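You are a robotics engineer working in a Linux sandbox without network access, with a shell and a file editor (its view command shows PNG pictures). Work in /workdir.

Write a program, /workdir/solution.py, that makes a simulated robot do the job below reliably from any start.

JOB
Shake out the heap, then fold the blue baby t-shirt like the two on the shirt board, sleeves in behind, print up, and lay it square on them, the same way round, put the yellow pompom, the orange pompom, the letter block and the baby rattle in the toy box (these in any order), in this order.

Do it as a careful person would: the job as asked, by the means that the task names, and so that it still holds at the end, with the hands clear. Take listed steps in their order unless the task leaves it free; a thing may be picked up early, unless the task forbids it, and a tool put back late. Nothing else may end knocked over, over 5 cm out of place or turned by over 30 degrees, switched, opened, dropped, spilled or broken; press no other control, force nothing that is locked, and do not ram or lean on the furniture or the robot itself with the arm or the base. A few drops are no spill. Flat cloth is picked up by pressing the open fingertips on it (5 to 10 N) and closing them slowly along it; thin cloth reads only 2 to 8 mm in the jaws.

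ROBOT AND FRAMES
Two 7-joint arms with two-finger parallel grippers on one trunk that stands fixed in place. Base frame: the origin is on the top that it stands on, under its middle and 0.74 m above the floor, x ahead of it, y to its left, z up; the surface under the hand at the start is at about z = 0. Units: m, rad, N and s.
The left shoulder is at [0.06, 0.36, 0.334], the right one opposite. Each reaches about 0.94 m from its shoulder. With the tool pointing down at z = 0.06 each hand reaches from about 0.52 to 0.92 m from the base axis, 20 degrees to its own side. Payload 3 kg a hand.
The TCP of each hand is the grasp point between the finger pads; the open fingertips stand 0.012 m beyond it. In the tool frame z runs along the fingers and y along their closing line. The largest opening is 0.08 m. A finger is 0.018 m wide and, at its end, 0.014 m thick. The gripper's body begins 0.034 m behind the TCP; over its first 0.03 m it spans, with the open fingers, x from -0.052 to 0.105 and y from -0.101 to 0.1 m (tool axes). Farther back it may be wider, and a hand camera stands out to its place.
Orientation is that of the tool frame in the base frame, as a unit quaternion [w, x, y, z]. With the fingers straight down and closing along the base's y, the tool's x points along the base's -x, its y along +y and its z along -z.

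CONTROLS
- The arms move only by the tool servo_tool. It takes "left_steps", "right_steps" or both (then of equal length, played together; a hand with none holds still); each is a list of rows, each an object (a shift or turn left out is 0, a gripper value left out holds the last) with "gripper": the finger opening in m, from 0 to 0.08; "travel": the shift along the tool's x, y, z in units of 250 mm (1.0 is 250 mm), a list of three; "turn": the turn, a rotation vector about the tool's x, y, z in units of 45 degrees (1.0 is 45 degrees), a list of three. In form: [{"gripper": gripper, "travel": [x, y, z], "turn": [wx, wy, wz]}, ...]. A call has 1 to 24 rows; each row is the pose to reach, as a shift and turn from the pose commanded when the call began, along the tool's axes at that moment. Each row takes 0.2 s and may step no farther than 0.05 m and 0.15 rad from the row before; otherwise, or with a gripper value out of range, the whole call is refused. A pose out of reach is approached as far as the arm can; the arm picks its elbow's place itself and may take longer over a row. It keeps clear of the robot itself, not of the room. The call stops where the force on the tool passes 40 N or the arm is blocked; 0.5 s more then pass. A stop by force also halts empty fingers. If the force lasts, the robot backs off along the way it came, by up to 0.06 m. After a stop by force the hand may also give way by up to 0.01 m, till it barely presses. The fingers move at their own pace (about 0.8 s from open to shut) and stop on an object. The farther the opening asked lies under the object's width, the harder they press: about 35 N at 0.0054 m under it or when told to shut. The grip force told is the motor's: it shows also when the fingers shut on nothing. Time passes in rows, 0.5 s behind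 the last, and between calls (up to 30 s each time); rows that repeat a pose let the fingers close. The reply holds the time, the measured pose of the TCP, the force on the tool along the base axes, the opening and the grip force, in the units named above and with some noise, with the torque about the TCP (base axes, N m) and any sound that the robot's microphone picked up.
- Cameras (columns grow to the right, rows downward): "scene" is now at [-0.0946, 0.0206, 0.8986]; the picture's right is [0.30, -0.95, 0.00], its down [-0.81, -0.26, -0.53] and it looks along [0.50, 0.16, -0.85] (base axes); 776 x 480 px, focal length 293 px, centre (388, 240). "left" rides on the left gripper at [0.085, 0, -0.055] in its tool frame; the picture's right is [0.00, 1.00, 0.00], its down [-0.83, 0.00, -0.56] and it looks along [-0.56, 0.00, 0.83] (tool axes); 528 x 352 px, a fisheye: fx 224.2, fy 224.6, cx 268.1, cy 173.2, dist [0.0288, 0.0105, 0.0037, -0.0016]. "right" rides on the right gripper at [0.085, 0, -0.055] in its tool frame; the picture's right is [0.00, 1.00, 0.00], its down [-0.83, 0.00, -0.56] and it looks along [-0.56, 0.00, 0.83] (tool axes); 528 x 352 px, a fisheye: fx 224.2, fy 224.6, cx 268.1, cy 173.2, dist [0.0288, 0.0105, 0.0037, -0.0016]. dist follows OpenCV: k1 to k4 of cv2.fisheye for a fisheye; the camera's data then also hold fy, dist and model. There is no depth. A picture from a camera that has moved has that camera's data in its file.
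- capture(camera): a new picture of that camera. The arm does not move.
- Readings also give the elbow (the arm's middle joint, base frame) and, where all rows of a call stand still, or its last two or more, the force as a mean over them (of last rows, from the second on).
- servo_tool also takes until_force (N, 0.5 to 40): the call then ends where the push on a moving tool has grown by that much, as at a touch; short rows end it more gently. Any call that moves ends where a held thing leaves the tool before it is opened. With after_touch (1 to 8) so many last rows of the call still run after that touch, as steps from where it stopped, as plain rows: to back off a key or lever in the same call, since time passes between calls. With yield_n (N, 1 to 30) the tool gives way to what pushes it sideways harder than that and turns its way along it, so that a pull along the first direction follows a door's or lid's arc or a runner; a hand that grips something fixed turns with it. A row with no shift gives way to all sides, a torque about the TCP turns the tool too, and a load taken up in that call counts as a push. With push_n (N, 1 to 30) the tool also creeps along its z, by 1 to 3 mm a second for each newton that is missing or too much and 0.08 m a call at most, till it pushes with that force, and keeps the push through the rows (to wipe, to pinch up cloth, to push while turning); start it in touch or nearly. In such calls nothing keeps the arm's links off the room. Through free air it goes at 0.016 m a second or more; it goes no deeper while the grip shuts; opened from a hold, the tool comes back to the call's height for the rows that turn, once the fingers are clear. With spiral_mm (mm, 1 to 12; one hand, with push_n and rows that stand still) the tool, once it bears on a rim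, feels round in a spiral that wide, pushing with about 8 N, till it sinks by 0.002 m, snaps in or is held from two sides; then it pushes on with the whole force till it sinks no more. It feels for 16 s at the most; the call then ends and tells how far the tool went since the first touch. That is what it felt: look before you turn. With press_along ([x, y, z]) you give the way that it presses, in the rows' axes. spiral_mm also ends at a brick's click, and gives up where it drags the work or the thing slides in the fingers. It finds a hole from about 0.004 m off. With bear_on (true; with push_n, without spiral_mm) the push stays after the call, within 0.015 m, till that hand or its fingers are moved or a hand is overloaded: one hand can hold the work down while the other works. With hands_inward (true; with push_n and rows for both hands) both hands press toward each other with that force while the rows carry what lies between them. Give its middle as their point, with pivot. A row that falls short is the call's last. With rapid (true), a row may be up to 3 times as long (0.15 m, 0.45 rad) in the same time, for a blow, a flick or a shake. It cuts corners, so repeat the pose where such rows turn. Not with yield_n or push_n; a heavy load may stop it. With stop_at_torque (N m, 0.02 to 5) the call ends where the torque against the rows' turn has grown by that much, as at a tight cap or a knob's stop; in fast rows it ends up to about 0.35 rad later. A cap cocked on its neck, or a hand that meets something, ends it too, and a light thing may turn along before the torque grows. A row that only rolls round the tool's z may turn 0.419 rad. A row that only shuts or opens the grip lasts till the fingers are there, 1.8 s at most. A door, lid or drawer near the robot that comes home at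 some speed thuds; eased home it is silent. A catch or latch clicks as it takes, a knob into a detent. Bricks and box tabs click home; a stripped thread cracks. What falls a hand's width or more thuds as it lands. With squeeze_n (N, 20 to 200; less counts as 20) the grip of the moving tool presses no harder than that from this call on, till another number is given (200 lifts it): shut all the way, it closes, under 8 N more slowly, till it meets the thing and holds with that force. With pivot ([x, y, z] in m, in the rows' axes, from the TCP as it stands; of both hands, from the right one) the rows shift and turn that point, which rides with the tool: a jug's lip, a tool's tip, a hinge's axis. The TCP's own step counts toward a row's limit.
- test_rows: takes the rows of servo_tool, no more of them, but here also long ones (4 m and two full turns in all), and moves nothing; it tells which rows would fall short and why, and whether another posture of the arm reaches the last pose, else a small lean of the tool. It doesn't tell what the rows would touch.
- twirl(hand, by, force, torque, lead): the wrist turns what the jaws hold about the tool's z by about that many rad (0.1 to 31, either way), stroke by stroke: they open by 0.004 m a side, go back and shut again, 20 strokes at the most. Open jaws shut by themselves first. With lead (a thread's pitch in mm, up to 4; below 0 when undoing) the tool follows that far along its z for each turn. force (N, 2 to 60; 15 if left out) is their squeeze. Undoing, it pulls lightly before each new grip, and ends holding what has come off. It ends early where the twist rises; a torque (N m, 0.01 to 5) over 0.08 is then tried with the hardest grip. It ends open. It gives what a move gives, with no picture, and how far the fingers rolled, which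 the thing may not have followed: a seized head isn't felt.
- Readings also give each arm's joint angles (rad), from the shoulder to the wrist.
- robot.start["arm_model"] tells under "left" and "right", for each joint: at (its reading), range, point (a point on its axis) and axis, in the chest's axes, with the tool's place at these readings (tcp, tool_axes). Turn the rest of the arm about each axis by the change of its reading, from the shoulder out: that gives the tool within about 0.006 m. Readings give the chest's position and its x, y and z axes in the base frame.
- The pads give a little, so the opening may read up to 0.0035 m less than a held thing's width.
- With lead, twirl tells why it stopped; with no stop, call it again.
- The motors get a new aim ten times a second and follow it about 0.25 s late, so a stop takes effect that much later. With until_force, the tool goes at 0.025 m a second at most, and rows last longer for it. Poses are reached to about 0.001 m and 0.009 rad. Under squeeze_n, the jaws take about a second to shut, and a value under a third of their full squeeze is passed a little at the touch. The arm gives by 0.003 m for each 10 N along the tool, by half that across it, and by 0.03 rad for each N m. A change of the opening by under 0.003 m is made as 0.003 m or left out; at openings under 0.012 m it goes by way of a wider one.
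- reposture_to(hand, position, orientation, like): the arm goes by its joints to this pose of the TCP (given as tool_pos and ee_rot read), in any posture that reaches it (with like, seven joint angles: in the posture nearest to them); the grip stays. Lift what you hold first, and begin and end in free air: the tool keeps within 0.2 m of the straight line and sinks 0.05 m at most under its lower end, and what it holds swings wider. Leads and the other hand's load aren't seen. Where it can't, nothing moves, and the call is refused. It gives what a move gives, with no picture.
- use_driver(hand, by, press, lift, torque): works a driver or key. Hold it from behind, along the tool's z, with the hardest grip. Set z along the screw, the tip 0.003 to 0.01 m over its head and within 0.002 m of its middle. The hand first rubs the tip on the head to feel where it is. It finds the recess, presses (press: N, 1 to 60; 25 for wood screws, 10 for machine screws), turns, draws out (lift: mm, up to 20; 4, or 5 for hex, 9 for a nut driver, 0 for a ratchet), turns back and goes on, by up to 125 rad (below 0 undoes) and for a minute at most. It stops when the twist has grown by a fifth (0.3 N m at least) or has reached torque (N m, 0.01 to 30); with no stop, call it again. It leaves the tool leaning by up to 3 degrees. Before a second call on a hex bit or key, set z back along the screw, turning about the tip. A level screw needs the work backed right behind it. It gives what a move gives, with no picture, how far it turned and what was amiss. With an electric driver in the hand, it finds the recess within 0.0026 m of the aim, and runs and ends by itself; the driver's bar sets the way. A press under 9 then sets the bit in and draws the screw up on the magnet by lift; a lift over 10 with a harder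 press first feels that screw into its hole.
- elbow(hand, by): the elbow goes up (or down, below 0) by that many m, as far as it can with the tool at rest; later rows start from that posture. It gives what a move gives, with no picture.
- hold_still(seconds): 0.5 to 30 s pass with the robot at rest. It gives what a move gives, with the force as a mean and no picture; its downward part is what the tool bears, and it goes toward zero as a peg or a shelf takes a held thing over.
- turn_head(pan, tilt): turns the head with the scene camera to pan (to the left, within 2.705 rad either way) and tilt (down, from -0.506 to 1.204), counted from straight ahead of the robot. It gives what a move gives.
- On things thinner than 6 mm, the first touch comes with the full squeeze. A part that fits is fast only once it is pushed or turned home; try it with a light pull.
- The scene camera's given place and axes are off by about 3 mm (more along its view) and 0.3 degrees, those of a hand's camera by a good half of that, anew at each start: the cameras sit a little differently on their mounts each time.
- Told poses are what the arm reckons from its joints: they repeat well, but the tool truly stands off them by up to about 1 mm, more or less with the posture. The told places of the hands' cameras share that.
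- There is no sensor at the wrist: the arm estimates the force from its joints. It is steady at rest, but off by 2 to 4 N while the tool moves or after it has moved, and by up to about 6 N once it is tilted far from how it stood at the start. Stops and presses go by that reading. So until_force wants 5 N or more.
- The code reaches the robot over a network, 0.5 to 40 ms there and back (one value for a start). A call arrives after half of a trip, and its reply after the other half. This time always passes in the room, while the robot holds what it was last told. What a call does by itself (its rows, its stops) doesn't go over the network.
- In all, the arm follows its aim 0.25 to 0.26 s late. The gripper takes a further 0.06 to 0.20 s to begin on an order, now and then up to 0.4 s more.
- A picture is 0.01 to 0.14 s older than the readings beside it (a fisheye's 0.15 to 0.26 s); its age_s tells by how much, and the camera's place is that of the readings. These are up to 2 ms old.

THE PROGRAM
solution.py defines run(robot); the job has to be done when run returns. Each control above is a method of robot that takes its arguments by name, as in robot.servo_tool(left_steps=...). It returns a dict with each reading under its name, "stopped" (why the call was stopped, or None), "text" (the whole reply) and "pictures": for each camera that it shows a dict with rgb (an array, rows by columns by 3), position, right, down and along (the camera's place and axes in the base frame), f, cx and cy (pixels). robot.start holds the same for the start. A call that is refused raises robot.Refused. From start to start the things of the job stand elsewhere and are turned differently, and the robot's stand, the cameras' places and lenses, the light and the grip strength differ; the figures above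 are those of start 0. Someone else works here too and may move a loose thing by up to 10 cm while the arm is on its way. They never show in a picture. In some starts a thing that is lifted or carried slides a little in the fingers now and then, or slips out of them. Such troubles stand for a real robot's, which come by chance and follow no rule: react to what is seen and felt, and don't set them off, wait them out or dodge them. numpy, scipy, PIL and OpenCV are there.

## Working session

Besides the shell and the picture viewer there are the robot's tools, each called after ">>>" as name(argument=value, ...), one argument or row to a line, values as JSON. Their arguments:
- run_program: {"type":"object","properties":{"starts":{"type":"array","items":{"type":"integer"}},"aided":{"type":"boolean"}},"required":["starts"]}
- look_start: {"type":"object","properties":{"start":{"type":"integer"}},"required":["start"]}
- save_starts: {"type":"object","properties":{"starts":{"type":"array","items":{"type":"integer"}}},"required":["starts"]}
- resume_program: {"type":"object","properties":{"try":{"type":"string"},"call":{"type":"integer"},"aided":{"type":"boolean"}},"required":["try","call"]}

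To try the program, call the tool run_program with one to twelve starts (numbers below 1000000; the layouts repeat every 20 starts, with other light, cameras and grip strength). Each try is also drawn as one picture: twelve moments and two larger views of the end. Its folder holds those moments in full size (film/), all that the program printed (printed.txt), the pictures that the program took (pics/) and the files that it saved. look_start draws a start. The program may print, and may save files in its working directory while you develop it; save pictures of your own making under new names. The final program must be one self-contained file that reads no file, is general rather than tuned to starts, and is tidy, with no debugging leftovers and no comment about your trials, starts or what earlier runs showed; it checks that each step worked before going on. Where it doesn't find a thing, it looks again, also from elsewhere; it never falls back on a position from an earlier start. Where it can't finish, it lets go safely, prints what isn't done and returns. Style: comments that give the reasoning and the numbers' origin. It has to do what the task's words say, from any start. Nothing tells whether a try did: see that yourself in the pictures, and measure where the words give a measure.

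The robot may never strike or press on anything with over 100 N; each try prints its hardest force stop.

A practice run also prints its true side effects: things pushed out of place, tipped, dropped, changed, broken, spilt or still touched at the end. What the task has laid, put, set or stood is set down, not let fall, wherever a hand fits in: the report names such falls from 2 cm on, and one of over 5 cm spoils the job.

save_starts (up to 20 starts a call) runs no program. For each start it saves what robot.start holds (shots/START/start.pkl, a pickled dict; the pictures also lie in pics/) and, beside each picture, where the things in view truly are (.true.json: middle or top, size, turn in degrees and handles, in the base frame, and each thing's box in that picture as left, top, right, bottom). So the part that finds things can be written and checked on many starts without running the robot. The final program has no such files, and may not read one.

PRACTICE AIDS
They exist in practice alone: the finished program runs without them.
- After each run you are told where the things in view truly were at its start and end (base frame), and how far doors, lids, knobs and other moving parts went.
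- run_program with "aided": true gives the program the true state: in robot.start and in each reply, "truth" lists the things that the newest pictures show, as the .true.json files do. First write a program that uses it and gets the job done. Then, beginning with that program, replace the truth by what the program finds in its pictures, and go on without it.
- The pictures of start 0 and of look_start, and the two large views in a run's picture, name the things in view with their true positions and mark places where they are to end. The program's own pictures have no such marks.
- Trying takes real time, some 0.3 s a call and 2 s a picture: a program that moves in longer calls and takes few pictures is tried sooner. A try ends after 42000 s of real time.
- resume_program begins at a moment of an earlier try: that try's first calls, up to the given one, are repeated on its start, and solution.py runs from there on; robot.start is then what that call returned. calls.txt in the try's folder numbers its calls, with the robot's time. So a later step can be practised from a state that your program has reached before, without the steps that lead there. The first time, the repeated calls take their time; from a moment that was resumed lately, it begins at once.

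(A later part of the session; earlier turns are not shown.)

```bash
cd /workdir; cat src/50_desk.py src/52_board.py src/80_main.py; cat dev/log.py dev/w.py dev/s.py dev/s_par.py
```

```text
# ---------------------------------------------------------------- the room to work in

# The outposts of a hand in tool axes: the undersides of the gripper's body, of its camera and of the
# block on its other side, and the wrist.
OUTPOSTS = np.array([(x, y, -0.034) for x in (-0.022, 0.022) for y in np.linspace(-0.1, 0.1, 7)]
                    + [(x, y, -0.040) for x in (0.07, 0.105) for y in (-0.03, 0.03)] + [(-0.052, 0, -0.044)]
                    + [(*(0.07 * unit(k * np.pi / 3)), -0.28) for k in range(6)])


def gap_to(place, sides, points):
    """How far points lie outside a rectangle (below 0: inside)."""
    over = np.abs(place.own(points)) - np.asarray(sides) / 2
    return length(np.maximum(over, 0)) + np.minimum(over.max(-1), 0)


def room_among(blocks, points, z):
    """The gap from points at height z to the nearest block, given as place, sides and top.

    Heights are known better than places, so a gap over a block counts threefold.
    """
    return functools.reduce(np.minimum, (np.maximum(gap_to(place, sides, points), 3 * (z - top)) for place, sides, top in blocks))


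def room_table(blocks):
    """room_among as a function that looks its answers up, since planning asks at millions of points."""
    table = room_among(blocks, GRID[::2, ::2], np.arange(0, 0.09, CELL)[:, None, None])

    def room(points, z):
        cells = np.broadcast_arrays(np.divide(z, CELL), *np.moveaxis((CORNER - points) / (2 * CELL), -1, 0))
        return table[tuple(np.clip(np.round(c).astype(int), 0, n - 1) for c, n in zip(cells, table.shape))]
    return room


def hand_room(room, pose, shifts=np.zeros(2)):
    """The least gap round a hand, or one such gap for each of many shifts of its pose."""
    points = np.r_[pose.at, pose.z] + OUTPOSTS @ pose.axes().T
    return room(points[:, :2] + shifts[..., None, :], points[:, 2]).min(-1)


class Desk:
    """What stands round the free middle of the desk, as blocks with a height."""

    def __init__(self, box, pile, tub_side):
        self.box = box
        # The box stands at the far end of the toy board, and the tub, 0.2 deep, between it and the wall.
        self.toy_board = Place(box.world((-0.09, 0)), box.heading)
        self.wall, self.right_end = box.at[0] + 0.305, box.at[1] - 0.89
        self.fixed = [(Place((self.wall - 0.105, tub_side + 0.135), 0), (0.21, 0.27), TUB_RIM),
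                      (Place((self.wall + 0.5, 0), 0), (1, 3), 2),
                      (Place((0, 0), 0), (0.18, 0.2), 2)]
        feet = [(Place(foot, 0), (0.16, 0.18), 0.3) for foot in SHOULDER.values()]
        # The toys lie well inside their board's edge; the pompoms, at its near end, stand higher than the block.
        toys = [(self.toy_board, (0.35, 0.18), TOY_BOARD_TOP + 2 * BLOCK.half_height),
                (Place(box.world((-0.225, 0)), box.heading), (0.08, 0.18), TOY_BOARD_TOP + 2 * YELLOW.half_height)]
        self.blocks = [*self.fixed, *feet, *toys, (box, BOX_SIZE, BOX_RIM), (self.toy_board, (0.35, 0.2), TOY_BOARD_TOP)]
        # The lane is a strip along x for laying the bunched shirt, which is up to 0.3 wide, beside the toys.
        self.lane = box.at[1] - 0.28
        self.place_pile(pile)

    def place_pile(self, pile):
        self.pile = pile
        self.room = room_table([*self.blocks, (pile, BOARD_SIZE, BOARD_TOP), (pile, PILE_SIZE, PILE_TOP)])

    def ground(self, point):
        """The height of what bears the shirt at a point."""
        return PILE_TOP if gap_to(self.pile, PILE_SIZE, point) < 0 else 0.0


def survey(rig):
    """Park the arms and find the box and the pile, from the head first and then from the hands."""
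    rig.call('turn_head', pan=-0.15, tilt=1.05)
    rig.park()
    scene = rig.picture('scene')
    box, pile = find_box([scene]), find_pile([scene])
    for x in (0.42, 0.34, 0.5):
        if box is None:
            rig.move({'left': Pose((x, 0.32), 0.38, -np.pi / 2)}, rest=1)
            box = find_box([rig.picture('left')])
        if pile is None:
            rig.move({'right': overhead('right', np.array([x, -0.48]), 0.45)}, rest=1)
            pile = find_pile([rig.picture('right')])
    if box is None or pile is None:
        raise GiveUp('the toy box was not found' if box is None else 'the pile of folded shirts was not found')
    # The head's places are up to 0.015 off; a hand's camera, which looks straight down, does better.
    rig.aim_for({'left': Pose(box.at + (0.03, -0.1), 0.36, -np.pi / 2, lean=(0, -0.2))}, rest=1)
    close = rig.picture('left')
    box = find_box([close]) or box
    rig.park(['left'])
    return Desk(box, pile, find_tub_side([close], box))


# ---------------------------------------------------------------- sliding the shirt board

# A push is given by the edge that is pushed (its bearing in the board's axes), the bend of the board's way in rad/m
# and its length. It goes square to that edge, so the fingertips need no friction.
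PUSHES = np.array([(edge, bend, run) for edge in np.arange(4) * np.pi / 2 for bend in np.arange(-5.5, 5.6, 0.5)
                   for run in np.arange(0.015, 0.31, 0.007)])
# The hand leans away so that its camera clears the pile, also with the blue shirt on it. At this height the
# fingertips then pass 0.001 over the desk, and they meet the board when the TCP is 0.009 from its edge.
PUSH_LEAN, PUSH_HEIGHT, PUSH_GAP = 0.4, 0.0155, 0.009
PUSH_COST = 0.01 ** 2   # one more push is worth it to end 0.007 nearer to the goal


def pushed(place, pushes, part):
    """The board's place after a part of each push; at -1, the place from which the push leads to `place`."""
    edge, bend, run = pushes.T
    turn = part * run * bend
    chord = part * run * np.sinc(turn / (2 * np.pi))
    return Place(place.at - chord[..., None] * unit(place.heading + edge + turn / 2), place.heading + turn)


def pushing_point(place, pushes, gap=PUSH_GAP):
    """The TCP's point at the board's edge, heading outward.

    The board's friction acts at its corners, so a line of force about 0.125 ** 2 * bend beside the middle gives
    that bend. The board stays flush with both fingertips while that line passes between them.
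    """
    edge, bend, _ = pushes.T
    depth, width = (np.abs(unit(edge + turn)) @ BOARD_SIZE / 2 for turn in (0, np.pi / 2))
    aside = np.clip(0.125 ** 2 * bend, 0.052 - width, width - 0.052)
    return Place(Place(place.at, place.heading + edge).world(np.stack([depth + gap, aside], -1)), place.heading + edge)


def coordinates(place):
    """Places as points in which a turn counts by how far it moves the board's sides."""
    return np.concatenate([place.at, 0.1 * unit(place.heading)], -1)


class Board:
    """The shirt board is slid aside to make room for the flat shirt, fetched for the left hand, and put back.

    The right hand pushes it by an edge with both fingertips, so that the pile isn't touched.
    """

    def __init__(self, rig, desk):
        self.rig, self.desk, self.home = rig, desk, None

    def find(self):
        for shift in (0, 0.08, -0.06):
            known = self.desk.pile
            self.rig.aim_for({'right': overhead('right', known.at + (shift, 0), 0.3 + abs(shift))}, rest=1)
            pile = find_pile([self.rig.picture('right')])
            if pile:
                # A print that lies astray on the board may suggest the wrong end for the collars.
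                self.desk.place_pile(Place(pile.at, known.heading + wrap(pile.heading - known.heading, np.pi)))
                note('board', pile.at, np.degrees(self.desk.pile.heading).round(1))
                return self.desk.pile
        raise Setback('the pile of folded shirts was not found')

    def effort(self, room, start, pushes, part):
        """The cost of pushes: a little for each, and the gaps that the board, the fingers and the arm lack on the way."""
        worst = 0
        for done in np.linspace(0, part, 4):
            place = pushed(start, pushes, done)
            hand = pushing_point(place, pushes, 0.025)
            wrist = hand.world((WRIST * PUSH_LEAN, 0))
            corners = np.array([place.world(corner) for corner in rectangle(*BOARD_SIZE)])
            fingers = np.array([hand.world((0.01, side)) for side in (-0.055, 0.055)])
            worst = np.maximum(worst, 4 * lack(room(np.vstack([corners, fingers]), 0).min(0), 0.02)
                               + lack(corners[..., 1].min(0), self.desk.right_end - 0.01) + lack(place.at[..., 0], 0.33)
                               + 4 * lack(self.desk.wall - wrist[..., 0], 0.11)
                               + 2 * lack(length(wrist - SHOULDER['right']), 0.32)
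                               + 0.1 * lack(-abs(wrap(hand.heading - wrist_middle('right', hand.at))), 0.1 - WRIST_RANGE))
        return worst + PUSH_COST + 0.0002 * pushes[:, 2]

    def origins(self, room, ends, pushes, most):
        """From where the pushes lead to the ends, cheapest first; both are rows of x, y, heading and cost."""
        found = []
        for part in np.array_split(ends, 1 + len(ends) // 300):
            end = Place(part[:, None, :2], part[:, None, 2])
            start, cost = pushed(end, pushes, -1), part[:, None, 3] + self.effort(room, end, pushes, -1)
            found.append(np.dstack([start.at, start.heading % (2 * np.pi), cost])[cost < most])
        found = np.vstack(found)
        return found[found[:, 3].argsort()]

    def pushes_toward(self, room, goal):
        """The first pushes of the best plans, best first.

        The places that lead to the goal are searched backward, push by push, with one place to a cell of 0.025.
        A first push counts as leading to such a place at the cost of the miss.
        """
        after = np.column_stack([coordinates(pushed(self.desk.pile, PUSHES, 1)), np.zeros(len(PUSHES))])
        first, rest = self.effort(room, self.desk.pile, PUSHES, 1), np.inf
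        found = fresh = np.array([(*goal.at, goal.heading, 0)])
        visited = np.zeros(0)
        for pushes in [PUSHES] + 5 * [PUSHES[::13]]:
            # The cost enters the neighbour search as one more coordinate.
            nodes = np.column_stack([coordinates(Place(found[:, :2], found[:, 2])), np.sqrt(found[:, 3] / 2)])
            rest = np.minimum(rest, 2 * cKDTree(nodes).query(after)[0] ** 2)
            found = self.origins(room, fresh, pushes, min((first + rest).min() - PUSH_COST, 0.04 ** 2))
            cells, firsts = np.unique(np.round(found[:, :3] / (0.025, 0.025, 0.25)) @ (1, 100, 10000), return_index=True)
            fresh, visited = found[firsts[~np.isin(cells, visited)]], np.union1d(visited, cells)
            if not len(found):
                break
        return PUSHES[np.argsort(first + rest)]

    def pusher(self, push, part, gap=PUSH_GAP):
        hand = pushing_point(pushed(self.desk.pile, push, part), push, gap)
        return Pose(hand.at, PUSH_HEIGHT, hand.heading, 0.08, PUSH_LEAN * unit(hand.heading))

    def push(self, choices):
        for tried, push in enumerate([*choices[:24:12], *choices[:300:12]]):
            if tried == 2:
                # The arm may have wound itself up; from its rest it reaches more.
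                self.rig.park(['right'])
            first, last = self.pusher(push, 0, gap=0.025), self.pusher(push, 1, gap=0.02)
            way = [self.pusher(push, part) for part in np.linspace(0, 1, 2 + int(push[2] * max(50, 9 * abs(push[1]))))]
            if self.rig.reaches({'right': [first.raised(0.15), first, *way]}):
                break
        else:
            raise Setback('the shirt board is out of reach')
        note('push', push, 'to', pushed(self.desk.pile, push, 1).at, np.degrees(pushed(self.desk.pile, push, 1).heading).round(1))
        self.rig.move({'right': [first.raised(0.15), first.raised(0.035)]})
        self.rig.feel_down({'right': first})
        if self.rig.pose('right').z > first.z + 0.003:
            raise Setback('the fingers did not get down beside the shirt board')
        self.home = self.home or self.desk.pile
        self.desk.place_pile(pushed(self.desk.pile, push, 1))
        self.rig.move({'right': [*way, last, last.raised(0.15)]})

    def slide(self, goal, slack, *cloth):
        """Bring the board to a place, keeping clear of the block of any cloth on the desk."""
        note('slide to', goal.at, np.degrees(goal.heading).round())
        room = room_table([*self.desk.blocks, *cloth])
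        for pushes in range(12):
            # The longer it takes, the sooner it is good enough.
            if length(coordinates(self.find()) - coordinates(goal)) < slack * max(1, pushes / 6):
                return
            try:
                self.push(self.pushes_toward(room, goal))
            except Setback as setback:
                report(setback)
                self.rig.park(['right'])
        raise Setback('the shirt board does not go where it is pushed')

    def aside(self):
        """Its place near the desk's end, square to it."""
        return Place((np.clip(self.desk.pile.at[0], 0.4, 0.46), self.desk.right_end + 0.115), np.pi * np.round(self.desk.pile.heading / np.pi))


# ---------------------------------------------------------------- the job

def make_room(shirt, board):
    """Slide the shirt board aside; a shirt that lies on it is taken off first."""
    blob = shirt.look()
    if gap_to(shirt.desk.pile, BOARD_SIZE, blob.points).min() < 0.005:
        shirt.loosen(blob)
        blob = shirt.look()
    try:
        board.slide(board.aside(), 0.035, blob.block())
    except Setback as setback:
        report(setback)


def fold_and_stack(shirt, board):
    folder = Folder(shirt)
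    for tries_left in range(FOLDINGS - 1, -1, -1):
        try:
            make_room(shirt, board)
            return Stacker(folder, board).stack(folder.fold(), fussy=tries_left > 0)
        except Setback as setback:
            report(setback)
            shirt.put_down()
    raise GiveUp('the shirt does not lie neatly folded on the pile')


def put_board_back(shirt, board):
    if board.home:
        blob = shirt.look()
        board.slide(board.home, 0.016, *([] if shirt.desk.ground(blob.centre) else [blob.block()]))


def run(robot):
    rig = Rig(robot)
    try:
        desk = survey(rig)
    except (Setback, GiveUp) as trouble:
        print(f'Nothing is done: {trouble}.')
        return
    shirt, board = Shirt(rig, desk), Board(rig, desk)
    for job, step in (('the shirt', lambda: fold_and_stack(shirt, board)),
                      ('putting the shirt board back', lambda: put_board_back(shirt, board)),
                      ('the toys', Toys(rig, desk).put_away)):
        try:
            step()
        except (Setback, GiveUp) as trouble:
            print(f'Not done with {job}: {trouble}.')
    with contextlib.suppress(Setback):
        rig.park()


# ---- development only
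import time, json, os
_LOG = open('log.txt', 'a'); _T0 = time.time()
try: LANE = int(os.getcwd().split('start')[-1])
except ValueError: LANE = 0
np.set_printoptions(precision=3, suppress=True, linewidth=200)
def note(*a): print(*a, file=_LOG, flush=True)
_call = Rig.call
_N = [0]
def _logged(self, tool, **kw):
    r = _call(self, tool, **kw); _N[0] += 1; l = self.state
    if tool == 'capture':
        note(f"   #{_N[0]} pic {kw['camera']}")
        for t in r.get('truth', []) or []:
            if 'blue' in t['name']: note('      truth', json.dumps({k: t[k] for k in t if k not in ('name', 'box')}).replace(' ', ''))
    elif tool == 'test_rows':
        if 'every row' not in r['text']: note(f'   #{_N[0]} test:', r['text'][:230].replace('\n', ' '))
    else:
        hs = [h for h in HANDS if h + '_steps' in kw] or HANDS
        note(f"   #{_N[0]} [{time.time()-_T0:.0f}s t={l['t']:.1f}]", tool if tool != 'servo_tool' else len(kw[hs[0] + '_steps']), *[k for k in kw if 'steps' not in k],
             ' '.join(f"{h[0]}:{np.round(l[h+'_tool_pos'],3).tolist()} Fz{l[h+'_force'][2]:.0f} w{l[h+'_gripper_width']*1000:.1f} e{l[h+'_elbow'][2]:.2f}".replace(', ', ',') for h in hs), (l['stopped'] or '')[:110], 'SHORT' if 'out of reach' in r.get('text','') else '')
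        if 'out of reach' in r.get('text', '') or 'blocked' in (l['stopped'] or ''):
            note('      WHY', r['text'][:r['text'].find('t: ')][:330].replace('\n', ' '), '|', *[np.round(l[h + '_joint angles'], 2).tolist() for h in hs], *[np.round(l[h + '_elbow'], 2).tolist() for h in hs])
    return r
Rig.call = _logged
def report(s): note('SETBACK', str(s)[:300])
import traceback
_run = run
def run(robot):
    global ROUNDS, FOLDINGS, print
    ROUNDS, FOLDINGS = 10, 3
    _p = print
    def print(*a, **k):
        _p(*a, **k)
        if not k: note('PRINT', *a)
    try: _run(robot); note('END')
    except Exception as e: note('FAILED', traceback.format_exc()[-900:])
import traceback
exec(open('/workdir/dev/s_par.py').read())
CROSS_CREASE=np.array([(CC,0),(CC,1)]); BUNDLE_AT=np.array([-0.104+CC,0])
_carry=Shirt.carry
def carry(self,goals,**o):
    if SNAP[0] and len(goals)==2:
        n=len(goals['left'])-6
        self.rig.move(each(goals,lambda p:p[:4]),**o); self.rig.picture('scene')
        self.rig.move(each(goals,lambda p:p[4:n+1]),**o); self.rig.picture('scene')
        _carry(self,each(goals,lambda p:p[n+1:]),**o); self.rig.picture('scene')
    else: _carry(self,goals,**o)
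Shirt.carry=carry; SNAP=[False]
def run(robot):
  try:
    rig=Rig(robot); desk=Desk(Place(BOXP[0],np.radians(BOXP[1])),Place(PILEP[0],np.radians(PILEP[1])),TUB)
    shirt=Shirt(rig,desk); F=Folder(shirt); board=Board(rig,desk); S=Stacker(F,board)
    place=Place(AT[0],np.radians(AT[1]))
    if STAGE=='strip':
        strip=F.look_at(Strip,place); rig.park()
        if not F.turn_over(strip.blob, strip.place.world(strip.grips), strip.place.world(CROSS_CREASE), 4, CROSS_BITE, scoop=SCOOP): return
        rig.park(['left']); place=Place(strip.place.world(BUNDLE_AT), strip.place.heading + np.pi)
    bundle=F.look_at(Bundle,place)
    if not HOP: return
    bundle=F.bring(bundle,0.02**2); board.slide(S.dock(bundle),0.022,bundle.blob.block()); bundle=F.look_at(Bundle,bundle.place)
    SNAP[0]=SNAPS
    S.carry_over(bundle); bundle=F.look_at(Bundle,desk.pile); bundle.lies_on(board.find())
  except Exception: note('FAILED',traceback.format_exc()[-900:])
BOXP,TUB,PILEP,AT,STAGE=((0.469,0.186),3),0.045,((0.468,-0.582),2.4),((0.465,-0.233),207.8),'strip'
CC,CROSS_BITE,END,HOP_BITE,SCOOP,HOP_SCOOP,HOP,SNAPS=-0.011,0.028,1,0.035,0.08,0.1,True,True
```

```bash
cd /workdir; cat src/20_vision.py src/30_things.py
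```

```text
# ---------------------------------------------------------------- top views

# The grid covers the desk in front of the robot; 2 mm is about what the cameras resolve there.
CELL, CORNER = 0.002, np.array([0.80, 0.50])
GRID = CORNER - CELL * np.stack(np.meshgrid(np.arange(370), np.arange(690), indexing='ij'), -1)


def project(picture, points):
    d = points - np.asarray(picture['position'])
    x, y, z = (d @ np.asarray(picture[axis]) for axis in ('right', 'down', 'along'))
    if picture.get('model') == 'fisheye':
        r = np.maximum(np.hypot(x, y), 1e-9)
        angle = np.arctan2(r, z)
        scale = angle * np.polyval([*picture['dist'][::-1], 1], angle ** 2) / r
    else:
        scale = 1 / np.maximum(z, 1e-6)
    return picture['cx'] + picture['f'] * x * scale, picture['cy'] + picture.get('fy', picture['f']) * y * scale


def balanced(rgb):
    """The picture without its colour cast: desk, wall and robot, which fill most of it, are grey."""
    rgb = rgb.astype(np.float32)
    sample = rgb[::4, ::4].reshape(-1, 3)
    low, high = sample.min(1), sample.max(1)
    grey = sample[(low > 40) & (high < 250) & (low > 0.62 * high) & (sample[:, 2] < 1.25 * sample[:, 0])]
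    return rgb / np.median(grey / grey.mean(1, keepdims=True), axis=0) if len(grey) > 200 else rgb


def square(cells):
    return np.ones((cells, cells), np.uint8)


class TopView:
    """Pictures projected onto the level plane at height z; each cell comes from the nearest camera."""

    def __init__(self, pictures, z):
        self.rgb = np.zeros((*GRID.shape[:2], 3), np.float32)
        nearest = np.full(GRID.shape[:2], np.inf)
        for picture in pictures:
            rows, columns = picture['rgb'].shape[:2]
            u, v = project(picture, np.dstack([GRID, np.full(GRID.shape[:2], z)]))
            seen = (u > 1) & (u < columns - 1) & (v > 1) & (v < rows - 1)
            if picture.get('model') == 'fisheye':
                # The hand's own fingers begin at 0.64 of the picture's height, the dark rim at 1.15 f.
                seen &= (v < 0.62 * rows) & (np.hypot(u - picture['cx'], v - picture['cy']) < 1.1 * picture['f'])
            away = np.where(seen, length(GRID - np.asarray(picture['position'])[:2]), np.inf)
            rgb = cv2.remap(balanced(picture['rgb']), np.float32(u - 0.5), np.float32(v - 0.5), cv2.INTER_LINEAR)
            self.rgb[away < nearest] = rgb[away < nearest]
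            nearest = np.minimum(nearest, away)
        self.seen, self.z, self.eye = np.isfinite(nearest), z, np.asarray(pictures[0]['position'])
        r, g, b = np.moveaxis(cv2.GaussianBlur(self.rgb, (0, 0), 0.8) + 4, -1, 0)
        # Colour ratios that do not change with brightness; all are 0 on grey.
        self.warm, self.red, self.yellow = (r - b) / (r + b), (r - g) / (r + g), (g - b) / (g + b)

    def sees(self, points):
        cells = np.clip(np.round((CORNER - points) / CELL).astype(int), 0, np.array(self.seen.shape) - 1)
        return cv2.erode(self.seen.astype(np.uint8), square(5))[cells[..., 0], cells[..., 1]] > 0

    def blobs(self, mask, gap=0.01, least=0.0002):
        """Filled patches of a mask, largest first; gaps are bridged, specks under `least` m2 dropped."""
        mask = cv2.morphologyEx((mask & self.seen).astype(np.uint8), cv2.MORPH_OPEN, square(3))
        mask = cv2.morphologyEx(mask, cv2.MORPH_CLOSE, square(int(gap / CELL) | 1))
        rings, _ = cv2.findContours(mask, cv2.RETR_EXTERNAL, cv2.CHAIN_APPROX_NONE)
        rings = [ring for ring in rings if cv2.contourArea(ring) * CELL ** 2 > least]
        return [Blob(self, ring) for ring in sorted(rings, key=cv2.contourArea, reverse=True)]

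    def shirt(self):
        # The blue cloth reads about -0.28 warm and -0.19 red; the limits lie half way to grey.
        blobs = self.blobs((self.warm < -0.15) & (self.red < -0.09), least=0.002)
        # The print may reach up to a fold, so it counts as cloth too.
        return self.blobs(blobs[0].mask | (self.duck() & blobs[0].hull().mask))[0] if blobs else None

    def duck(self):
        """Cells in the colour of the shirts' print, which reads about 0.5 yellow and 0.07 red."""
        return self.seen & (self.yellow > 0.27) & (self.red < 0.13)

    def square_edges(self, at, inner, outer):
        """The bearing, within 45 degrees of x, of the edges of a square that show in a ring round a point."""
        along, across = np.gradient(cv2.GaussianBlur(self.rgb[..., 0], (0, 0), 0.6))
        slope = (along + 1j * across)[(length(GRID - at) > inner) & (length(GRID - at) < outer)]
        return float(np.angle(np.sum(slope ** 4 / (np.abs(slope) ** 2 + 1))) / 4)

    def cardboard(self):
        """Cells in the colour of the box and the shirt board: about 0.27 warm and 0.11 red."""
        return (self.warm > 0.16) & (self.red > 0.05) & (self.yellow > 0.08) & (self.warm < 0.45)


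class Blob:
    """A patch in a top view: its cells and the part of its rim that is a true edge, not the view's."""

    def __init__(self, view, ring):
        self.view, self.ring = view, ring
        self.mask = cv2.drawContours(np.zeros(GRID.shape[:2], np.uint8), [ring], -1, 1, -1) > 0
        self.points = GRID[self.mask]
        self.centre, self.area = self.points.mean(0), len(self.points) * CELL ** 2
        self.polygon = CORNER - CELL * ring[:, 0, ::-1]
        rim, normals = edge_points(self.polygon)
        row, column = np.round((CORNER - rim) / CELL).astype(int).T
        true_edge = cv2.erode(view.seen.astype(np.uint8), square(7), borderValue=0)[row, column] > 0
        self.whole = bool(true_edge.all())
        # The ring runs through the outermost cells' middles, half a cell inside the edge.
        self.rim, self.normals = (rim + normals * CELL / 2)[true_edge], normals[true_edge]

    def hull(self, *others):
        return Blob(self.view, cv2.convexHull(np.vstack([blob.ring for blob in (self, *others)])))

    def block(self):
        """The least rectangle round it, as place, sides and a height that cloth stays under."""
        middle, sides, degrees = cv2.minAreaRect(self.polygon.astype(np.float32))
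        return Place(middle, np.radians(degrees)), np.array(sides), 0.05

    def cuboid(self, sides, bottom, top):
        """The place of the cuboid whose silhouette is most like this patch, and the mean miss of the rim."""
        eye, fits = self.view.eye, []
        spread = (eye[2] - self.view.z) / (eye[2] - np.array([bottom, top]))
        for heading in np.radians(np.arange(-90, 90, 2)):
            place = Place(self.centre, heading)
            for _ in range(2):
                corners = eye[:2] + (place.world(rectangle(*sides)) - eye[:2]) * spread[:, None, None]
                silhouette = cv2.convexHull(corners.reshape(-1, 2).astype(np.float32))[:, 0]
                moments = cv2.moments(silhouette)
                shift = self.centre - np.array([moments['m10'], moments['m01']]) / moments['m00']
                place.at += shift
            fits.append((np.abs(beyond(silhouette + shift, self.rim)).mean(), place))
        miss, place = min(fits, key=lambda fit: fit[0])
        return place, miss


class Outline:
    """The known outline of a flat thing, to be matched to a rim that may show only a part of it."""

    NEAR = 0.006    # a rim point this near counts as on the outline: two pixels of the scene camera

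    def __init__(self, polygon, part=slice(None)):
        self.polygon = np.asarray(polygon, float)
        self.points, self.normals = (values[part] for values in edge_points(polygon))
        self.tree = cKDTree(self.oriented(self.points, self.normals))

    @staticmethod
    def oriented(points, normals):
        """Points for a neighbour search in which an edge facing another way counts as farther."""
        return np.hstack([points, 0.008 * normals])

    def settle(self, place, blob, within=0.02):
        """Slide the outline from `place` onto the blob's rim, heeding ever nearer points only."""
        for reach in np.maximum(within * 0.75 ** np.arange(8), 0.007):
            rim = place.own(blob.rim)
            away, k = self.tree.query(self.oriented(rim, turned(blob.normals, -place.heading)))
            near = away < reach
            if near.sum() < 10:
                break
            rim, normal = rim[near], self.normals[k[near]]
            rates = np.column_stack([normal, rim[:, 0] * normal[:, 1] - rim[:, 1] * normal[:, 0]])
            misses = ((rim - self.points[k[near]]) * normal).sum(1)
            # The small damping holds still what a lone straight edge leaves free.
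            step = np.linalg.solve(rates.T @ rates + np.diag([0.5, 0.5, 0.002]), rates.T @ misses)
            place = Place(place.world(step[:2]), place.heading + step[2])
        return place

    def shown(self, place, blob):
        """For each point of the outline, whether the blob's rim runs there."""
        rim = cKDTree(self.oriented(place.own(blob.rim), turned(blob.normals, -place.heading)))
        return rim.query(self.oriented(self.points, self.normals))[0] < 1.3 * self.NEAR

    def score(self, place, blob):
        """Rim on the outline speaks for a place, rim well outside it against."""
        return self.shown(place, blob).sum() - 0.7 * (beyond(self.polygon, place.own(blob.rim)) > 2 * self.NEAR).sum()

    def find(self, blob):
        """Likely places, best first: rim points vote for the shifts that put a like-facing edge on them."""
        bin_size, peaks = 0.008, []
        for heading in np.radians(np.arange(0, 360, 4)):
            i, j = np.nonzero(blob.normals @ turned(self.normals, heading).T > 0.95)
            bins = np.round((blob.rim[i] - turned(self.points[j], heading) - blob.centre) / bin_size).astype(int) + 100
            votes = np.bincount(bins[:, 0] * 200 + bins[:, 1], minlength=40000).reshape(200, 200)
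            votes = cv2.GaussianBlur(votes.astype(np.float32), (3, 3), 0.7)
            best = np.array(np.unravel_index(votes.argmax(), votes.shape))
            peaks.append((votes.max(), Place(blob.centre + (best - 100) * bin_size, heading)))
        tops = [p for k, p in enumerate(peaks) if p[0] >= max(peaks[k - 1][0], peaks[(k + 1) % len(peaks)][0])]
        places = [self.settle(place, blob) for _, place in sorted(tops, key=lambda p: -p[0])[:10]]
        return sorted(places, key=lambda place: -self.score(place, blob))


# ---------------------------------------------------------------- the things on the desk

# The shirt board's first axis points to the collars.
BOARD_SIZE, BOARD_TOP = np.array([0.24, 0.21]), 0.006
BOARD = Outline(rectangle(*BOARD_SIZE))
PILE_SIZE, PILE_TOP = np.array([0.178, 0.163]), 0.046
BOX_SIZE, BOX_RIM, BOX_FLOOR = np.array([0.15, 0.18]), 0.056, 0.010
TOY_BOARD_TOP, TUB_RIM = 0.006, 0.07


def find_pile(pictures):
    """The place of the folded shirts, heading toward their collars, or None."""
    view, top = TopView(pictures, 0.005), TopView(pictures, PILE_TOP)
    # The grey shirts hardly differ from the desk, but they lie square and in the middle of their board.
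    for duck in top.blobs(top.duck(), least=0.0008):
        # They may hide stretches of the board's margin, so all its pieces round the print are taken.
        pieces = view.blobs(view.cardboard() & (length(GRID - duck.centre) < 0.21), least=0.0001)
        board = pieces[0].hull(*pieces) if pieces and duck.centre[1] < 0 else None
        if board and 0.55 < board.area / BOARD_SIZE.prod() < 1.3:
            place = BOARD.find(board)[0]
            if BOARD.shown(place, board).mean() > 0.5 and length(duck.centre - place.at) < 0.07:
                # The print lies toward the fold, away from the collar.
                return Place(place.at, wrap(place.heading + np.pi * (place.own(duck.centre)[0] > 0)))
    return None


def find_box(pictures):
    """The place of the toy box, heading away from the robot across its long sides, or None."""
    view = TopView(pictures, BOX_RIM)
    for blob in view.blobs(view.cardboard(), gap=0.006, least=0.02):
        body = cv2.morphologyEx(blob.mask.astype(np.uint8), cv2.MORPH_OPEN, square(11)) > 0
        for box in view.blobs(body, least=0.02)[:1]:
            if box.whole and view.cardboard()[box.mask].mean() > 0.55:
                place, miss = box.hull().cuboid(BOX_SIZE, TOY_BOARD_TOP, BOX_RIM)
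                if miss < 0.005:
                    return place
    return None


class Toy:
    """A kind of toy: the width that the jaws meet, half its height and its outline from above."""

    def __init__(self, name, width, half_height, sides):
        self.name, self.width, self.half_height, self.sides = name, width, half_height, np.array(sides)


RATTLE = Toy('baby rattle', 0.013, 0.015, (0.094, 0.030))
BLOCK = Toy('letter block', 0.036, 0.018, (0.036, 0.036))
YELLOW = Toy('yellow pompom', 0.043, 0.022, (0.045, 0.045))
ORANGE = Toy('orange pompom', 0.043, 0.022, (0.045, 0.045))


def find_toys(pictures, box):
    """The places of the toys that show, on their board, near it or in the box."""
    view = TopView(pictures, 0.025)
    own = box.own(GRID)
    about = (np.abs(own - (-0.09, 0)) < (0.32, 0.24)).all(-1)
    found = {}
    pompom = (view.yellow > 0.35) & about
    for toy, mask in ((YELLOW, pompom & (view.red > 0.11) & (view.red < 0.25)), (ORANGE, pompom & (view.red >= 0.25))):
        for blob in view.blobs(mask, least=0.0007)[:1]:
            if blob.whole and blob.area < 0.003:
                found[toy] = Place(blob.centre, 0)
    ends = view.blobs((view.red > 0.24) & (view.yellow < 0.22) & about, gap=0.006, least=0.00025)[:2]
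    if len(ends) == 2 and all(end.whole for end in ends) and 0.055 < length(ends[0].centre - ends[1].centre) < 0.09:
        found[RATTLE] = Place((ends[0].centre + ends[1].centre) / 2, bearing(ends[0].centre - ends[1].centre))
    # The green letters and frames make the block yellower for its red than cardboard and the rattle's handle.
    wood = (view.yellow > 0.07) & (view.yellow < 0.33) & (view.warm > 0) & about
    for toy, place in found.items():
        wood &= (np.abs(place.own(GRID)) > toy.sides / 2 + 0.002).any(-1)
    lettered = cv2.morphologyEx((wood & (view.yellow - view.red > 0.085)).astype(np.uint8), cv2.MORPH_OPEN, square(2))
    for blob in view.blobs(wood & (cv2.dilate(lettered, square(3)) > 0), least=0.0009):
        # Grain on the box's walls passes the same test in specks only.
        if blob.whole and blob.area < 0.005 and lettered[blob.mask].mean() > 0.5:
            top = TOY_BOARD_TOP + 2 * BLOCK.half_height
            place, miss = blob.hull().cuboid(BLOCK.sides, TOY_BOARD_TOP, top)
            if miss < 0.005:
                # The frame on its top face tells the heading better than the silhouette does.
                found[BLOCK] = Place(place.at, TopView(pictures, top).square_edges(place.at, 0.012, 0.023))
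                break
    return found


def find_tub_side(pictures, box):
    """The y of the right side of the sewing tub, which stands behind the box and is grey like the desk.

    Its rim shows as a thin bright line along x. If it doesn't, the side is put at the end of the search.
    """
    view = TopView(pictures, TUB_RIM)
    rows, ys = np.abs(GRID[:, 0, 0] - box.at[0] - 0.19) < 0.04, GRID[0, :, 1]
    brightness = np.log(view.rgb[rows].mean((0, 2)) + 1)
    ridge = brightness - (np.roll(brightness, 3) + np.roll(brightness, -3)) / 2
    ridge[np.abs(ys - box.at[1] + 0.115) > 0.075] = 0
    return ys[ridge.argmax()] - 0.004 if ridge.max() > 0.03 else box.at[1] - 0.19
```

```bash
cd /workdir; for s in 7 19 11 15 16 17 2; do echo "=== $s"; grep -n -A14 '^hop to' runs/045_start$s/log.txt | grep -v 'pic \|truth' | cut -c1-220 ; done
```

```text
=== 7
258:hop to [ 0.433 -0.418] -0.0 leans [0.32, 0.24, 0.32, 0.24] costs [0.013 0.013]
259-   #222 [5030s t=405.2] 15 l:[0.464,-0.032,0.138] Fz0 w54.4 e0.61 r:[0.57,-0.201,0.142] Fz-2 w54.0 e0.61  
264-   #225 [5036s t=406.5] 3 l:[0.483,-0.058,0.045] Fz-1 w54.4 e0.54 r:[0.564,-0.18,0.044] Fz-1 w54.0 e0.56  
265-   #226 [5090s t=408.6] 4 until_force l:[0.486,-0.066,0.018] Fz1 w54.4 e0.52 r:[0.558,-0.177,0.017] Fz1 w54.0 e0.55 stopped in row 4 (left hand): the force on the tool changed by as much as was asked; the commanded p
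266-   #227 [5187s t=411.1] 7 push_n l:[0.464,-0.081,0.018] Fz7 w7.4 e0.52 r:[0.536,-0.189,0.016] Fz6 w7.0 e0.56  
267-   #228 [5220s t=411.8] 1 l:[0.463,-0.081,0.018] Fz6 w7.0 e0.52 r:[0.535,-0.19,0.017] Fz2 w6.8 e0.56  
268-   #229 [5399s t=417.9] 24 l:[0.377,-0.355,0.172] Fz-0 w4.5 e0.48 r:[0.384,-0.485,0.171] Fz-2 w5.2 e0.66  
269-   #230 [5467s t=420.0] 7 l:[0.469,-0.354,0.072] Fz0 w4.5 e0.38 r:[0.477,-0.485,0.074] Fz-2 w5.2 e0.62  
270-   #231 [5499s t=420.9] 1 l:[0.469,-0.354,0.072] Fz-0 w18.5 e0.38 r:[0.476,-0.485,0.074] Fz-1 w19.3 e0.62  
271-   #232 [5568s t=422.8] 7 l:[0.499,-0.355,0.162] Fz1 w39.4 e0.41 r:[0.505,-0.486,0.164] Fz-2 w40.1 e0.64  
272-   #234 [5584s t=427.4] 20 l:[0.382,0.361,0.296] Fz-1 w39.4 e0.62  
=== 19
226:hop to [ 0.411 -0.442] 0.0 leans [0.32, 0.24, 0.32, 0.24] costs [0.013 0.013]
227-   #182 [4327s t=330.3] 13 l:[0.542,-0.06,0.139] Fz-1 w54.2 e0.58 r:[0.489,-0.257,0.139] Fz-0 w53.8 e0.65  
232-   #185 [4342s t=331.6] 3 l:[0.54,-0.092,0.045] Fz-1 w54.2 e0.51 r:[0.498,-0.235,0.046] Fz-2 w53.8 e0.60  
233-   #186 [4399s t=334.0] 4 until_force l:[0.537,-0.099,0.02] Fz1 w54.6 e0.49 r:[0.497,-0.228,0.019] Fz1 w53.8 e0.58 stopped in row 4 (left hand): the force on the tool changed by as much as was asked; the commanded po
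234-   #187 [4464s t=335.9] 7 push_n l:[0.511,-0.094,0.02] Fz7 w6.6 e0.50 r:[0.472,-0.222,0.018] Fz8 w6.6 e0.59  
235-   #188 [4497s t=336.6] 1 l:[0.511,-0.094,0.021] Fz6 w6.6 e0.50 r:[0.47,-0.222,0.019] Fz4 w6.6 e0.59  
236-   #189 [4670s t=341.9] 24 l:[0.338,-0.376,0.172] Fz1 w6.2 e0.49 r:[0.328,-0.507,0.174] Fz0 w5.9 e0.66  
237-   #190 [4740s t=344.2] 8 l:[0.45,-0.374,0.073] Fz0 w6.2 e0.38 r:[0.439,-0.506,0.073] Fz-0 w5.1 e0.63  
238-   #191 [4769s t=345.1] 1 l:[0.45,-0.374,0.072] Fz-0 w20.3 e0.38 r:[0.439,-0.506,0.073] Fz0 w19.1 e0.63  
239-   #192 [4835s t=347.2] 7 l:[0.48,-0.375,0.163] Fz-0 w40.6 e0.40 r:[0.468,-0.506,0.163] Fz-2 w40.2 e0.65  
240-   #194 [4854s t=351.7] 20 l:[0.381,0.36,0.301] Fz-2 w40.6 e0.63  
--
531:hop to [ 0.389 -0.445] -2.0 leans [0.32, 0.24, 0.32, 0.24] costs [0.013 0.013]
532-   #429 [9040s t=726.8] 13 l:[0.538,-0.061,0.139] Fz-1 w53.8 e0.58 r:[0.49,-0.257,0.139] Fz-1 w53.8 e0.65  
537-   #432 [9047s t=728.3] 3 l:[0.538,-0.092,0.045] Fz-1 w53.8 e0.51 r:[0.498,-0.235,0.045] Fz-0 w53.8 e0.60  
538-   #433 [9094s t=730.8] 4 until_force l:[0.534,-0.1,0.019] Fz2 w53.8 e0.49 r:[0.497,-0.229,0.018] Fz-1 w53.8 e0.58 stopped in row 4 (left hand): the force on the tool changed by as much as was asked; the commanded po
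539-   #434 [9186s t=733.2] 7 push_n l:[0.508,-0.095,0.018] Fz6 w5.9 e0.50 r:[0.472,-0.223,0.017] Fz6 w6.2 e0.59  
540-   #435 [9234s t=734.4] 1 l:[0.507,-0.095,0.019] Fz4 w4.3 e0.50 r:[0.47,-0.223,0.018] Fz3 w6.2 e0.59  
541-   #436 [9405s t=739.7] 24 l:[0.32,-0.378,0.173] Fz0 w4.3 e0.49 r:[0.305,-0.509,0.174] Fz1 w4.7 e0.65  
542-   #437 [9517s t=742.6] 8 l:[0.43,-0.382,0.073] Fz2 w4.3 e0.38 r:[0.414,-0.514,0.073] Fz0 w4.7 e0.63  
543-   #438 [9553s t=743.5] 1 l:[0.43,-0.382,0.073] Fz1 w18.3 e0.38 r:[0.414,-0.514,0.073] Fz0 w18.7 e0.63  
544-   #439 [9611s t=746.2] 7 l:[0.461,-0.383,0.164] Fz-1 w40.2 e0.40 r:[0.444,-0.515,0.163] Fz-1 w39.8 e0.65  
545-   #441 [9624s t=750.9] 20 l:[0.383,0.36,0.299] Fz-2 w40.2 e0.63  
=== 11
544:hop to [ 0.395 -0.436] -1.0 leans [0.32, 0.24, 0.32, 0.24] costs [0.014 0.014]
545-   #471 [9747s t=744.5] 13 l:[0.512,-0.055,0.138] Fz-0 w54.1 e0.59 r:[0.512,-0.244,0.14] Fz-3 w54.0 e0.64  
550-   #474 [9754s t=745.9] 3 l:[0.52,-0.086,0.045] Fz2 w54.1 e0.52 r:[0.516,-0.222,0.044] Fz-3 w54.0 e0.59  
551-   #475 [9788s t=747.6] 4 until_force l:[0.517,-0.092,0.026] Fz1 w54.1 e0.51 r:[0.515,-0.218,0.024] Fz-4 w54.0 e0.58 stopped in row 3 (left hand): the force on the tool changed by as much as was asked; the commanded 
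552-   #476 [9841s t=749.6] 7 push_n l:[0.492,-0.093,0.023] Fz5 w2.5 e0.52 r:[0.49,-0.214,0.018] Fz5 w4.6 e0.58  
553-   #477 [9862s t=750.3] 1 l:[0.492,-0.093,0.023] Fz3 w2.5 e0.52 r:[0.489,-0.215,0.019] Fz2 w4.6 e0.58  
554-   #478 [9975s t=755.7] 24 l:[0.318,-0.377,0.189] Fz0 w2.5 e0.51 r:[0.312,-0.499,0.183] Fz-2 w3.9 e0.65  
555-   #479 [10027s t=757.8] 8 l:[0.439,-0.382,0.073] Fz1 w2.5 e0.38 r:[0.435,-0.502,0.073] Fz-2 w3.9 e0.63  
556-   #480 [10056s t=758.9] 1 l:[0.439,-0.382,0.073] Fz1 w16.5 e0.38 r:[0.435,-0.501,0.074] Fz-2 w17.9 e0.63  
557-   #481 [10092s t=760.9] 7 l:[0.469,-0.382,0.162] Fz-1 w40.5 e0.40 r:[0.465,-0.502,0.163] Fz-4 w39.9 e0.65  
558-   #483 [10108s t=766.4] 21 l:[0.382,0.36,0.3] Fz-1 w40.5 e0.63  
=== 15
230:hop to [ 0.393 -0.447] 10.0 leans [0.32, 0.12, 0.24, 0.32] costs [0.016 0.014]
231-   #188 [4307s t=334.0] 14 l:[0.532,-0.078,0.14] Fz-1 w53.9 e0.57 r:[0.496,-0.26,0.139] Fz-0 w54.0 e0.65  
236-   #191 [4316s t=335.3] 3 l:[0.533,-0.108,0.045] Fz0 w53.9 e0.51 r:[0.504,-0.25,0.045] Fz0 w54.0 e0.60  
237-   #192 [4372s t=337.5] 4 until_force l:[0.528,-0.116,0.018] Fz2 w53.9 e0.49 r:[0.502,-0.246,0.018] Fz1 w54.1 e0.58 stopped in row 4 (left hand): the force on the tool changed by as much as was asked; the commanded p
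238-   #193 [4442s t=339.4] 7 push_n l:[0.504,-0.111,0.019] Fz8 w5.4 e0.50 r:[0.478,-0.241,0.019] Fz8 w6.2 e0.59  
239-   #194 [4497s t=340.6] 1 l:[0.502,-0.11,0.02] Fz6 w5.3 e0.50 r:[0.477,-0.24,0.02] Fz4 w3.4 e0.59  
240-   #195 [4652s t=346.0] 24 l:[0.297,-0.396,0.226] Fz0 w4.7 e0.50 r:[0.322,-0.524,0.227] Fz-1 w3.2 e0.65  
241-   #196 [4733s t=348.7] 10 l:[0.424,-0.372,0.072] Fz0 w4.8 e0.40 r:[0.449,-0.501,0.074] Fz0 w3.2 e0.62  
242-   #197 [4761s t=349.6] 1 l:[0.423,-0.372,0.072] Fz-1 w18.8 e0.40 r:[0.449,-0.501,0.074] Fz0 w17.2 e0.62  
243-   #198 [4802s t=351.7] 7 l:[0.453,-0.366,0.162] Fz0 w39.8 e0.43 r:[0.478,-0.496,0.164] Fz-0 w40.1 e0.65  
244-   #200 [4814s t=356.3] 20 l:[0.38,0.359,0.301] Fz-1 w39.8 e0.63  
=== 16
485:hop to [ 0.432 -0.361] 0.0 leans [0.32, 0.32, 0.32, 0.32] costs [0.014 0.014]
486-   #405 [7879s t=701.5] 14 l:[0.537,0.002,0.142] Fz0 w54.3 e0.59 r:[0.603,-0.179,0.142] Fz-1 w54.1 e0.60  
491-   #408 [7887s t=703.0] 3 l:[0.55,-0.024,0.045] Fz1 w54.3 e0.52 r:[0.596,-0.149,0.045] Fz-1 w54.1 e0.55  
492-   #409 [7930s t=705.1] 4 until_force l:[0.552,-0.033,0.018] Fz1 w54.3 e0.50 r:[0.591,-0.141,0.018] Fz1 w54.1 e0.53 stopped in row 4 (left hand): the force on the tool changed by as much as was asked; the commanded p
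493-   #410 [7997s t=707.2] 7 push_n l:[0.528,-0.042,0.019] Fz6 w3.6 e0.51 r:[0.567,-0.15,0.018] Fz7 w3.9 e0.55  
494-   #411 [8022s t=707.9] 1 l:[0.527,-0.042,0.019] Fz4 w3.6 e0.51 r:[0.566,-0.151,0.019] Fz4 w3.9 e0.55  
495-   #412 [8172s t=713.2] 24 l:[0.376,-0.304,0.18] Fz0 w3.4 e0.53 r:[0.376,-0.416,0.18] Fz-0 w3.6 e0.66  
496-   #413 [8247s t=715.2] 7 l:[0.477,-0.302,0.074] Fz1 w3.4 e0.43 r:[0.476,-0.417,0.073] Fz0 w3.6 e0.62  
497-   #414 [8274s t=716.1] 1 l:[0.477,-0.302,0.074] Fz1 w17.4 e0.43 r:[0.476,-0.417,0.073] Fz-0 w17.7 e0.62  
498-   #415 [8307s t=718.2] 7 l:[0.507,-0.302,0.164] Fz0 w40.6 e0.46 r:[0.505,-0.417,0.163] Fz-2 w39.8 e0.65  
499-   #417 [8318s t=722.5] 19 l:[0.381,0.36,0.298] Fz-0 w40.6 e0.62  
=== 17
237:hop to [ 0.429 -0.383] 7.0 leans [0.12, 0.32, 0.32, 0.24] costs [0.015 0.013]
238-   #201 [4214s t=329.6] 13 l:[0.547,-0.04,0.142] Fz-1 w53.8 e0.58 r:[0.58,-0.224,0.14] Fz-1 w53.8 e0.60  
243-   #204 [4220s t=330.9] 3 l:[0.554,-0.051,0.045] Fz-0 w53.8 e0.52 r:[0.579,-0.193,0.044] Fz-0 w53.8 e0.54  
244-   #205 [4263s t=333.0] 4 until_force l:[0.552,-0.055,0.018] Fz1 w53.8 e0.50 r:[0.574,-0.184,0.018] Fz1 w53.8 e0.53 stopped in row 4 (right hand): the force on the tool changed by as much as was asked; the commanded 
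245-   #206 [4338s t=335.4] 7 push_n l:[0.527,-0.06,0.018] Fz8 w4.3 e0.51 r:[0.55,-0.189,0.018] Fz7 w6.2 e0.54  
246-   #207 [4366s t=336.2] 1 l:[0.526,-0.059,0.019] Fz5 w4.3 e0.51 r:[0.548,-0.189,0.018] Fz4 w6.2 e0.54  
247-   #208 [4555s t=341.5] 24 l:[0.394,-0.323,0.174] Fz-1 w2.7 e0.52 r:[0.411,-0.452,0.174] Fz-0 w4.7 e0.64  
248-   #209 [4621s t=343.3] 6 l:[0.466,-0.314,0.074] Fz-0 w2.7 e0.44 r:[0.479,-0.443,0.074] Fz0 w4.3 e0.60  
249-   #210 [4649s t=344.2] 1 l:[0.466,-0.314,0.073] Fz-1 w16.8 e0.44 r:[0.479,-0.443,0.074] Fz0 w18.3 e0.60  
250-   #211 [4686s t=346.2] 7 l:[0.496,-0.31,0.163] Fz-2 w39.8 e0.47 r:[0.509,-0.44,0.163] Fz-0 w40.6 e0.64  
251-   #213 [4697s t=350.6] 19 l:[0.379,0.36,0.297] Fz-0 w39.8 e0.63  
=== 2
216:hop to [ 0.429 -0.36 ] -0.0 leans [0.32, 0.24, 0.24, 0.32] costs [0.014 0.014]
217-   #181 [3631s t=302.5] 16 l:[0.511,0.03,0.138] Fz1 w54.5 e0.61 r:[0.603,-0.138,0.138] Fz-1 w54.0 e0.59  
222-   #184 [3638s t=303.9] 3 l:[0.531,0.007,0.045] Fz-1 w54.5 e0.55 r:[0.592,-0.117,0.044] Fz-1 w54.0 e0.54  
223-   #185 [3680s t=306.0] 4 until_force l:[0.534,-0.002,0.018] Fz1 w54.5 e0.53 r:[0.587,-0.113,0.018] Fz1 w54.0 e0.53 stopped in row 4 (right hand): the force on the tool changed by as much as was asked; the commanded 
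224-   #186 [3746s t=307.9] 7 push_n l:[0.515,-0.018,0.019] Fz7 w5.0 e0.53 r:[0.565,-0.128,0.016] Fz6 w4.8 e0.54  
225-   #187 [3775s t=308.6] 1 l:[0.514,-0.018,0.019] Fz3 w4.8 e0.53 r:[0.564,-0.128,0.016] Fz3 w4.1 e0.54  
226-   #188 [3961s t=314.8] 24 l:[0.385,-0.309,0.172] Fz-0 w4.6 e0.53 r:[0.363,-0.428,0.175] Fz0 w3.8 e0.65  
227-   #189 [4055s t=317.5] 7 l:[0.479,-0.309,0.074] Fz-0 w4.6 e0.43 r:[0.455,-0.429,0.072] Fz-0 w3.8 e0.63  
228-   #190 [4114s t=319.4] 1 l:[0.479,-0.309,0.074] Fz-0 w18.5 e0.43 r:[0.456,-0.429,0.072] Fz-0 w18.0 e0.63  
229-   #191 [4162s t=321.3] 7 l:[0.509,-0.308,0.163] Fz-2 w39.6 e0.46 r:[0.486,-0.428,0.163] Fz-0 w39.8 e0.65  
230-   #193 [4182s t=326.5] 19 l:[0.381,0.36,0.301] Fz-1 w39.6 e0.63  
```

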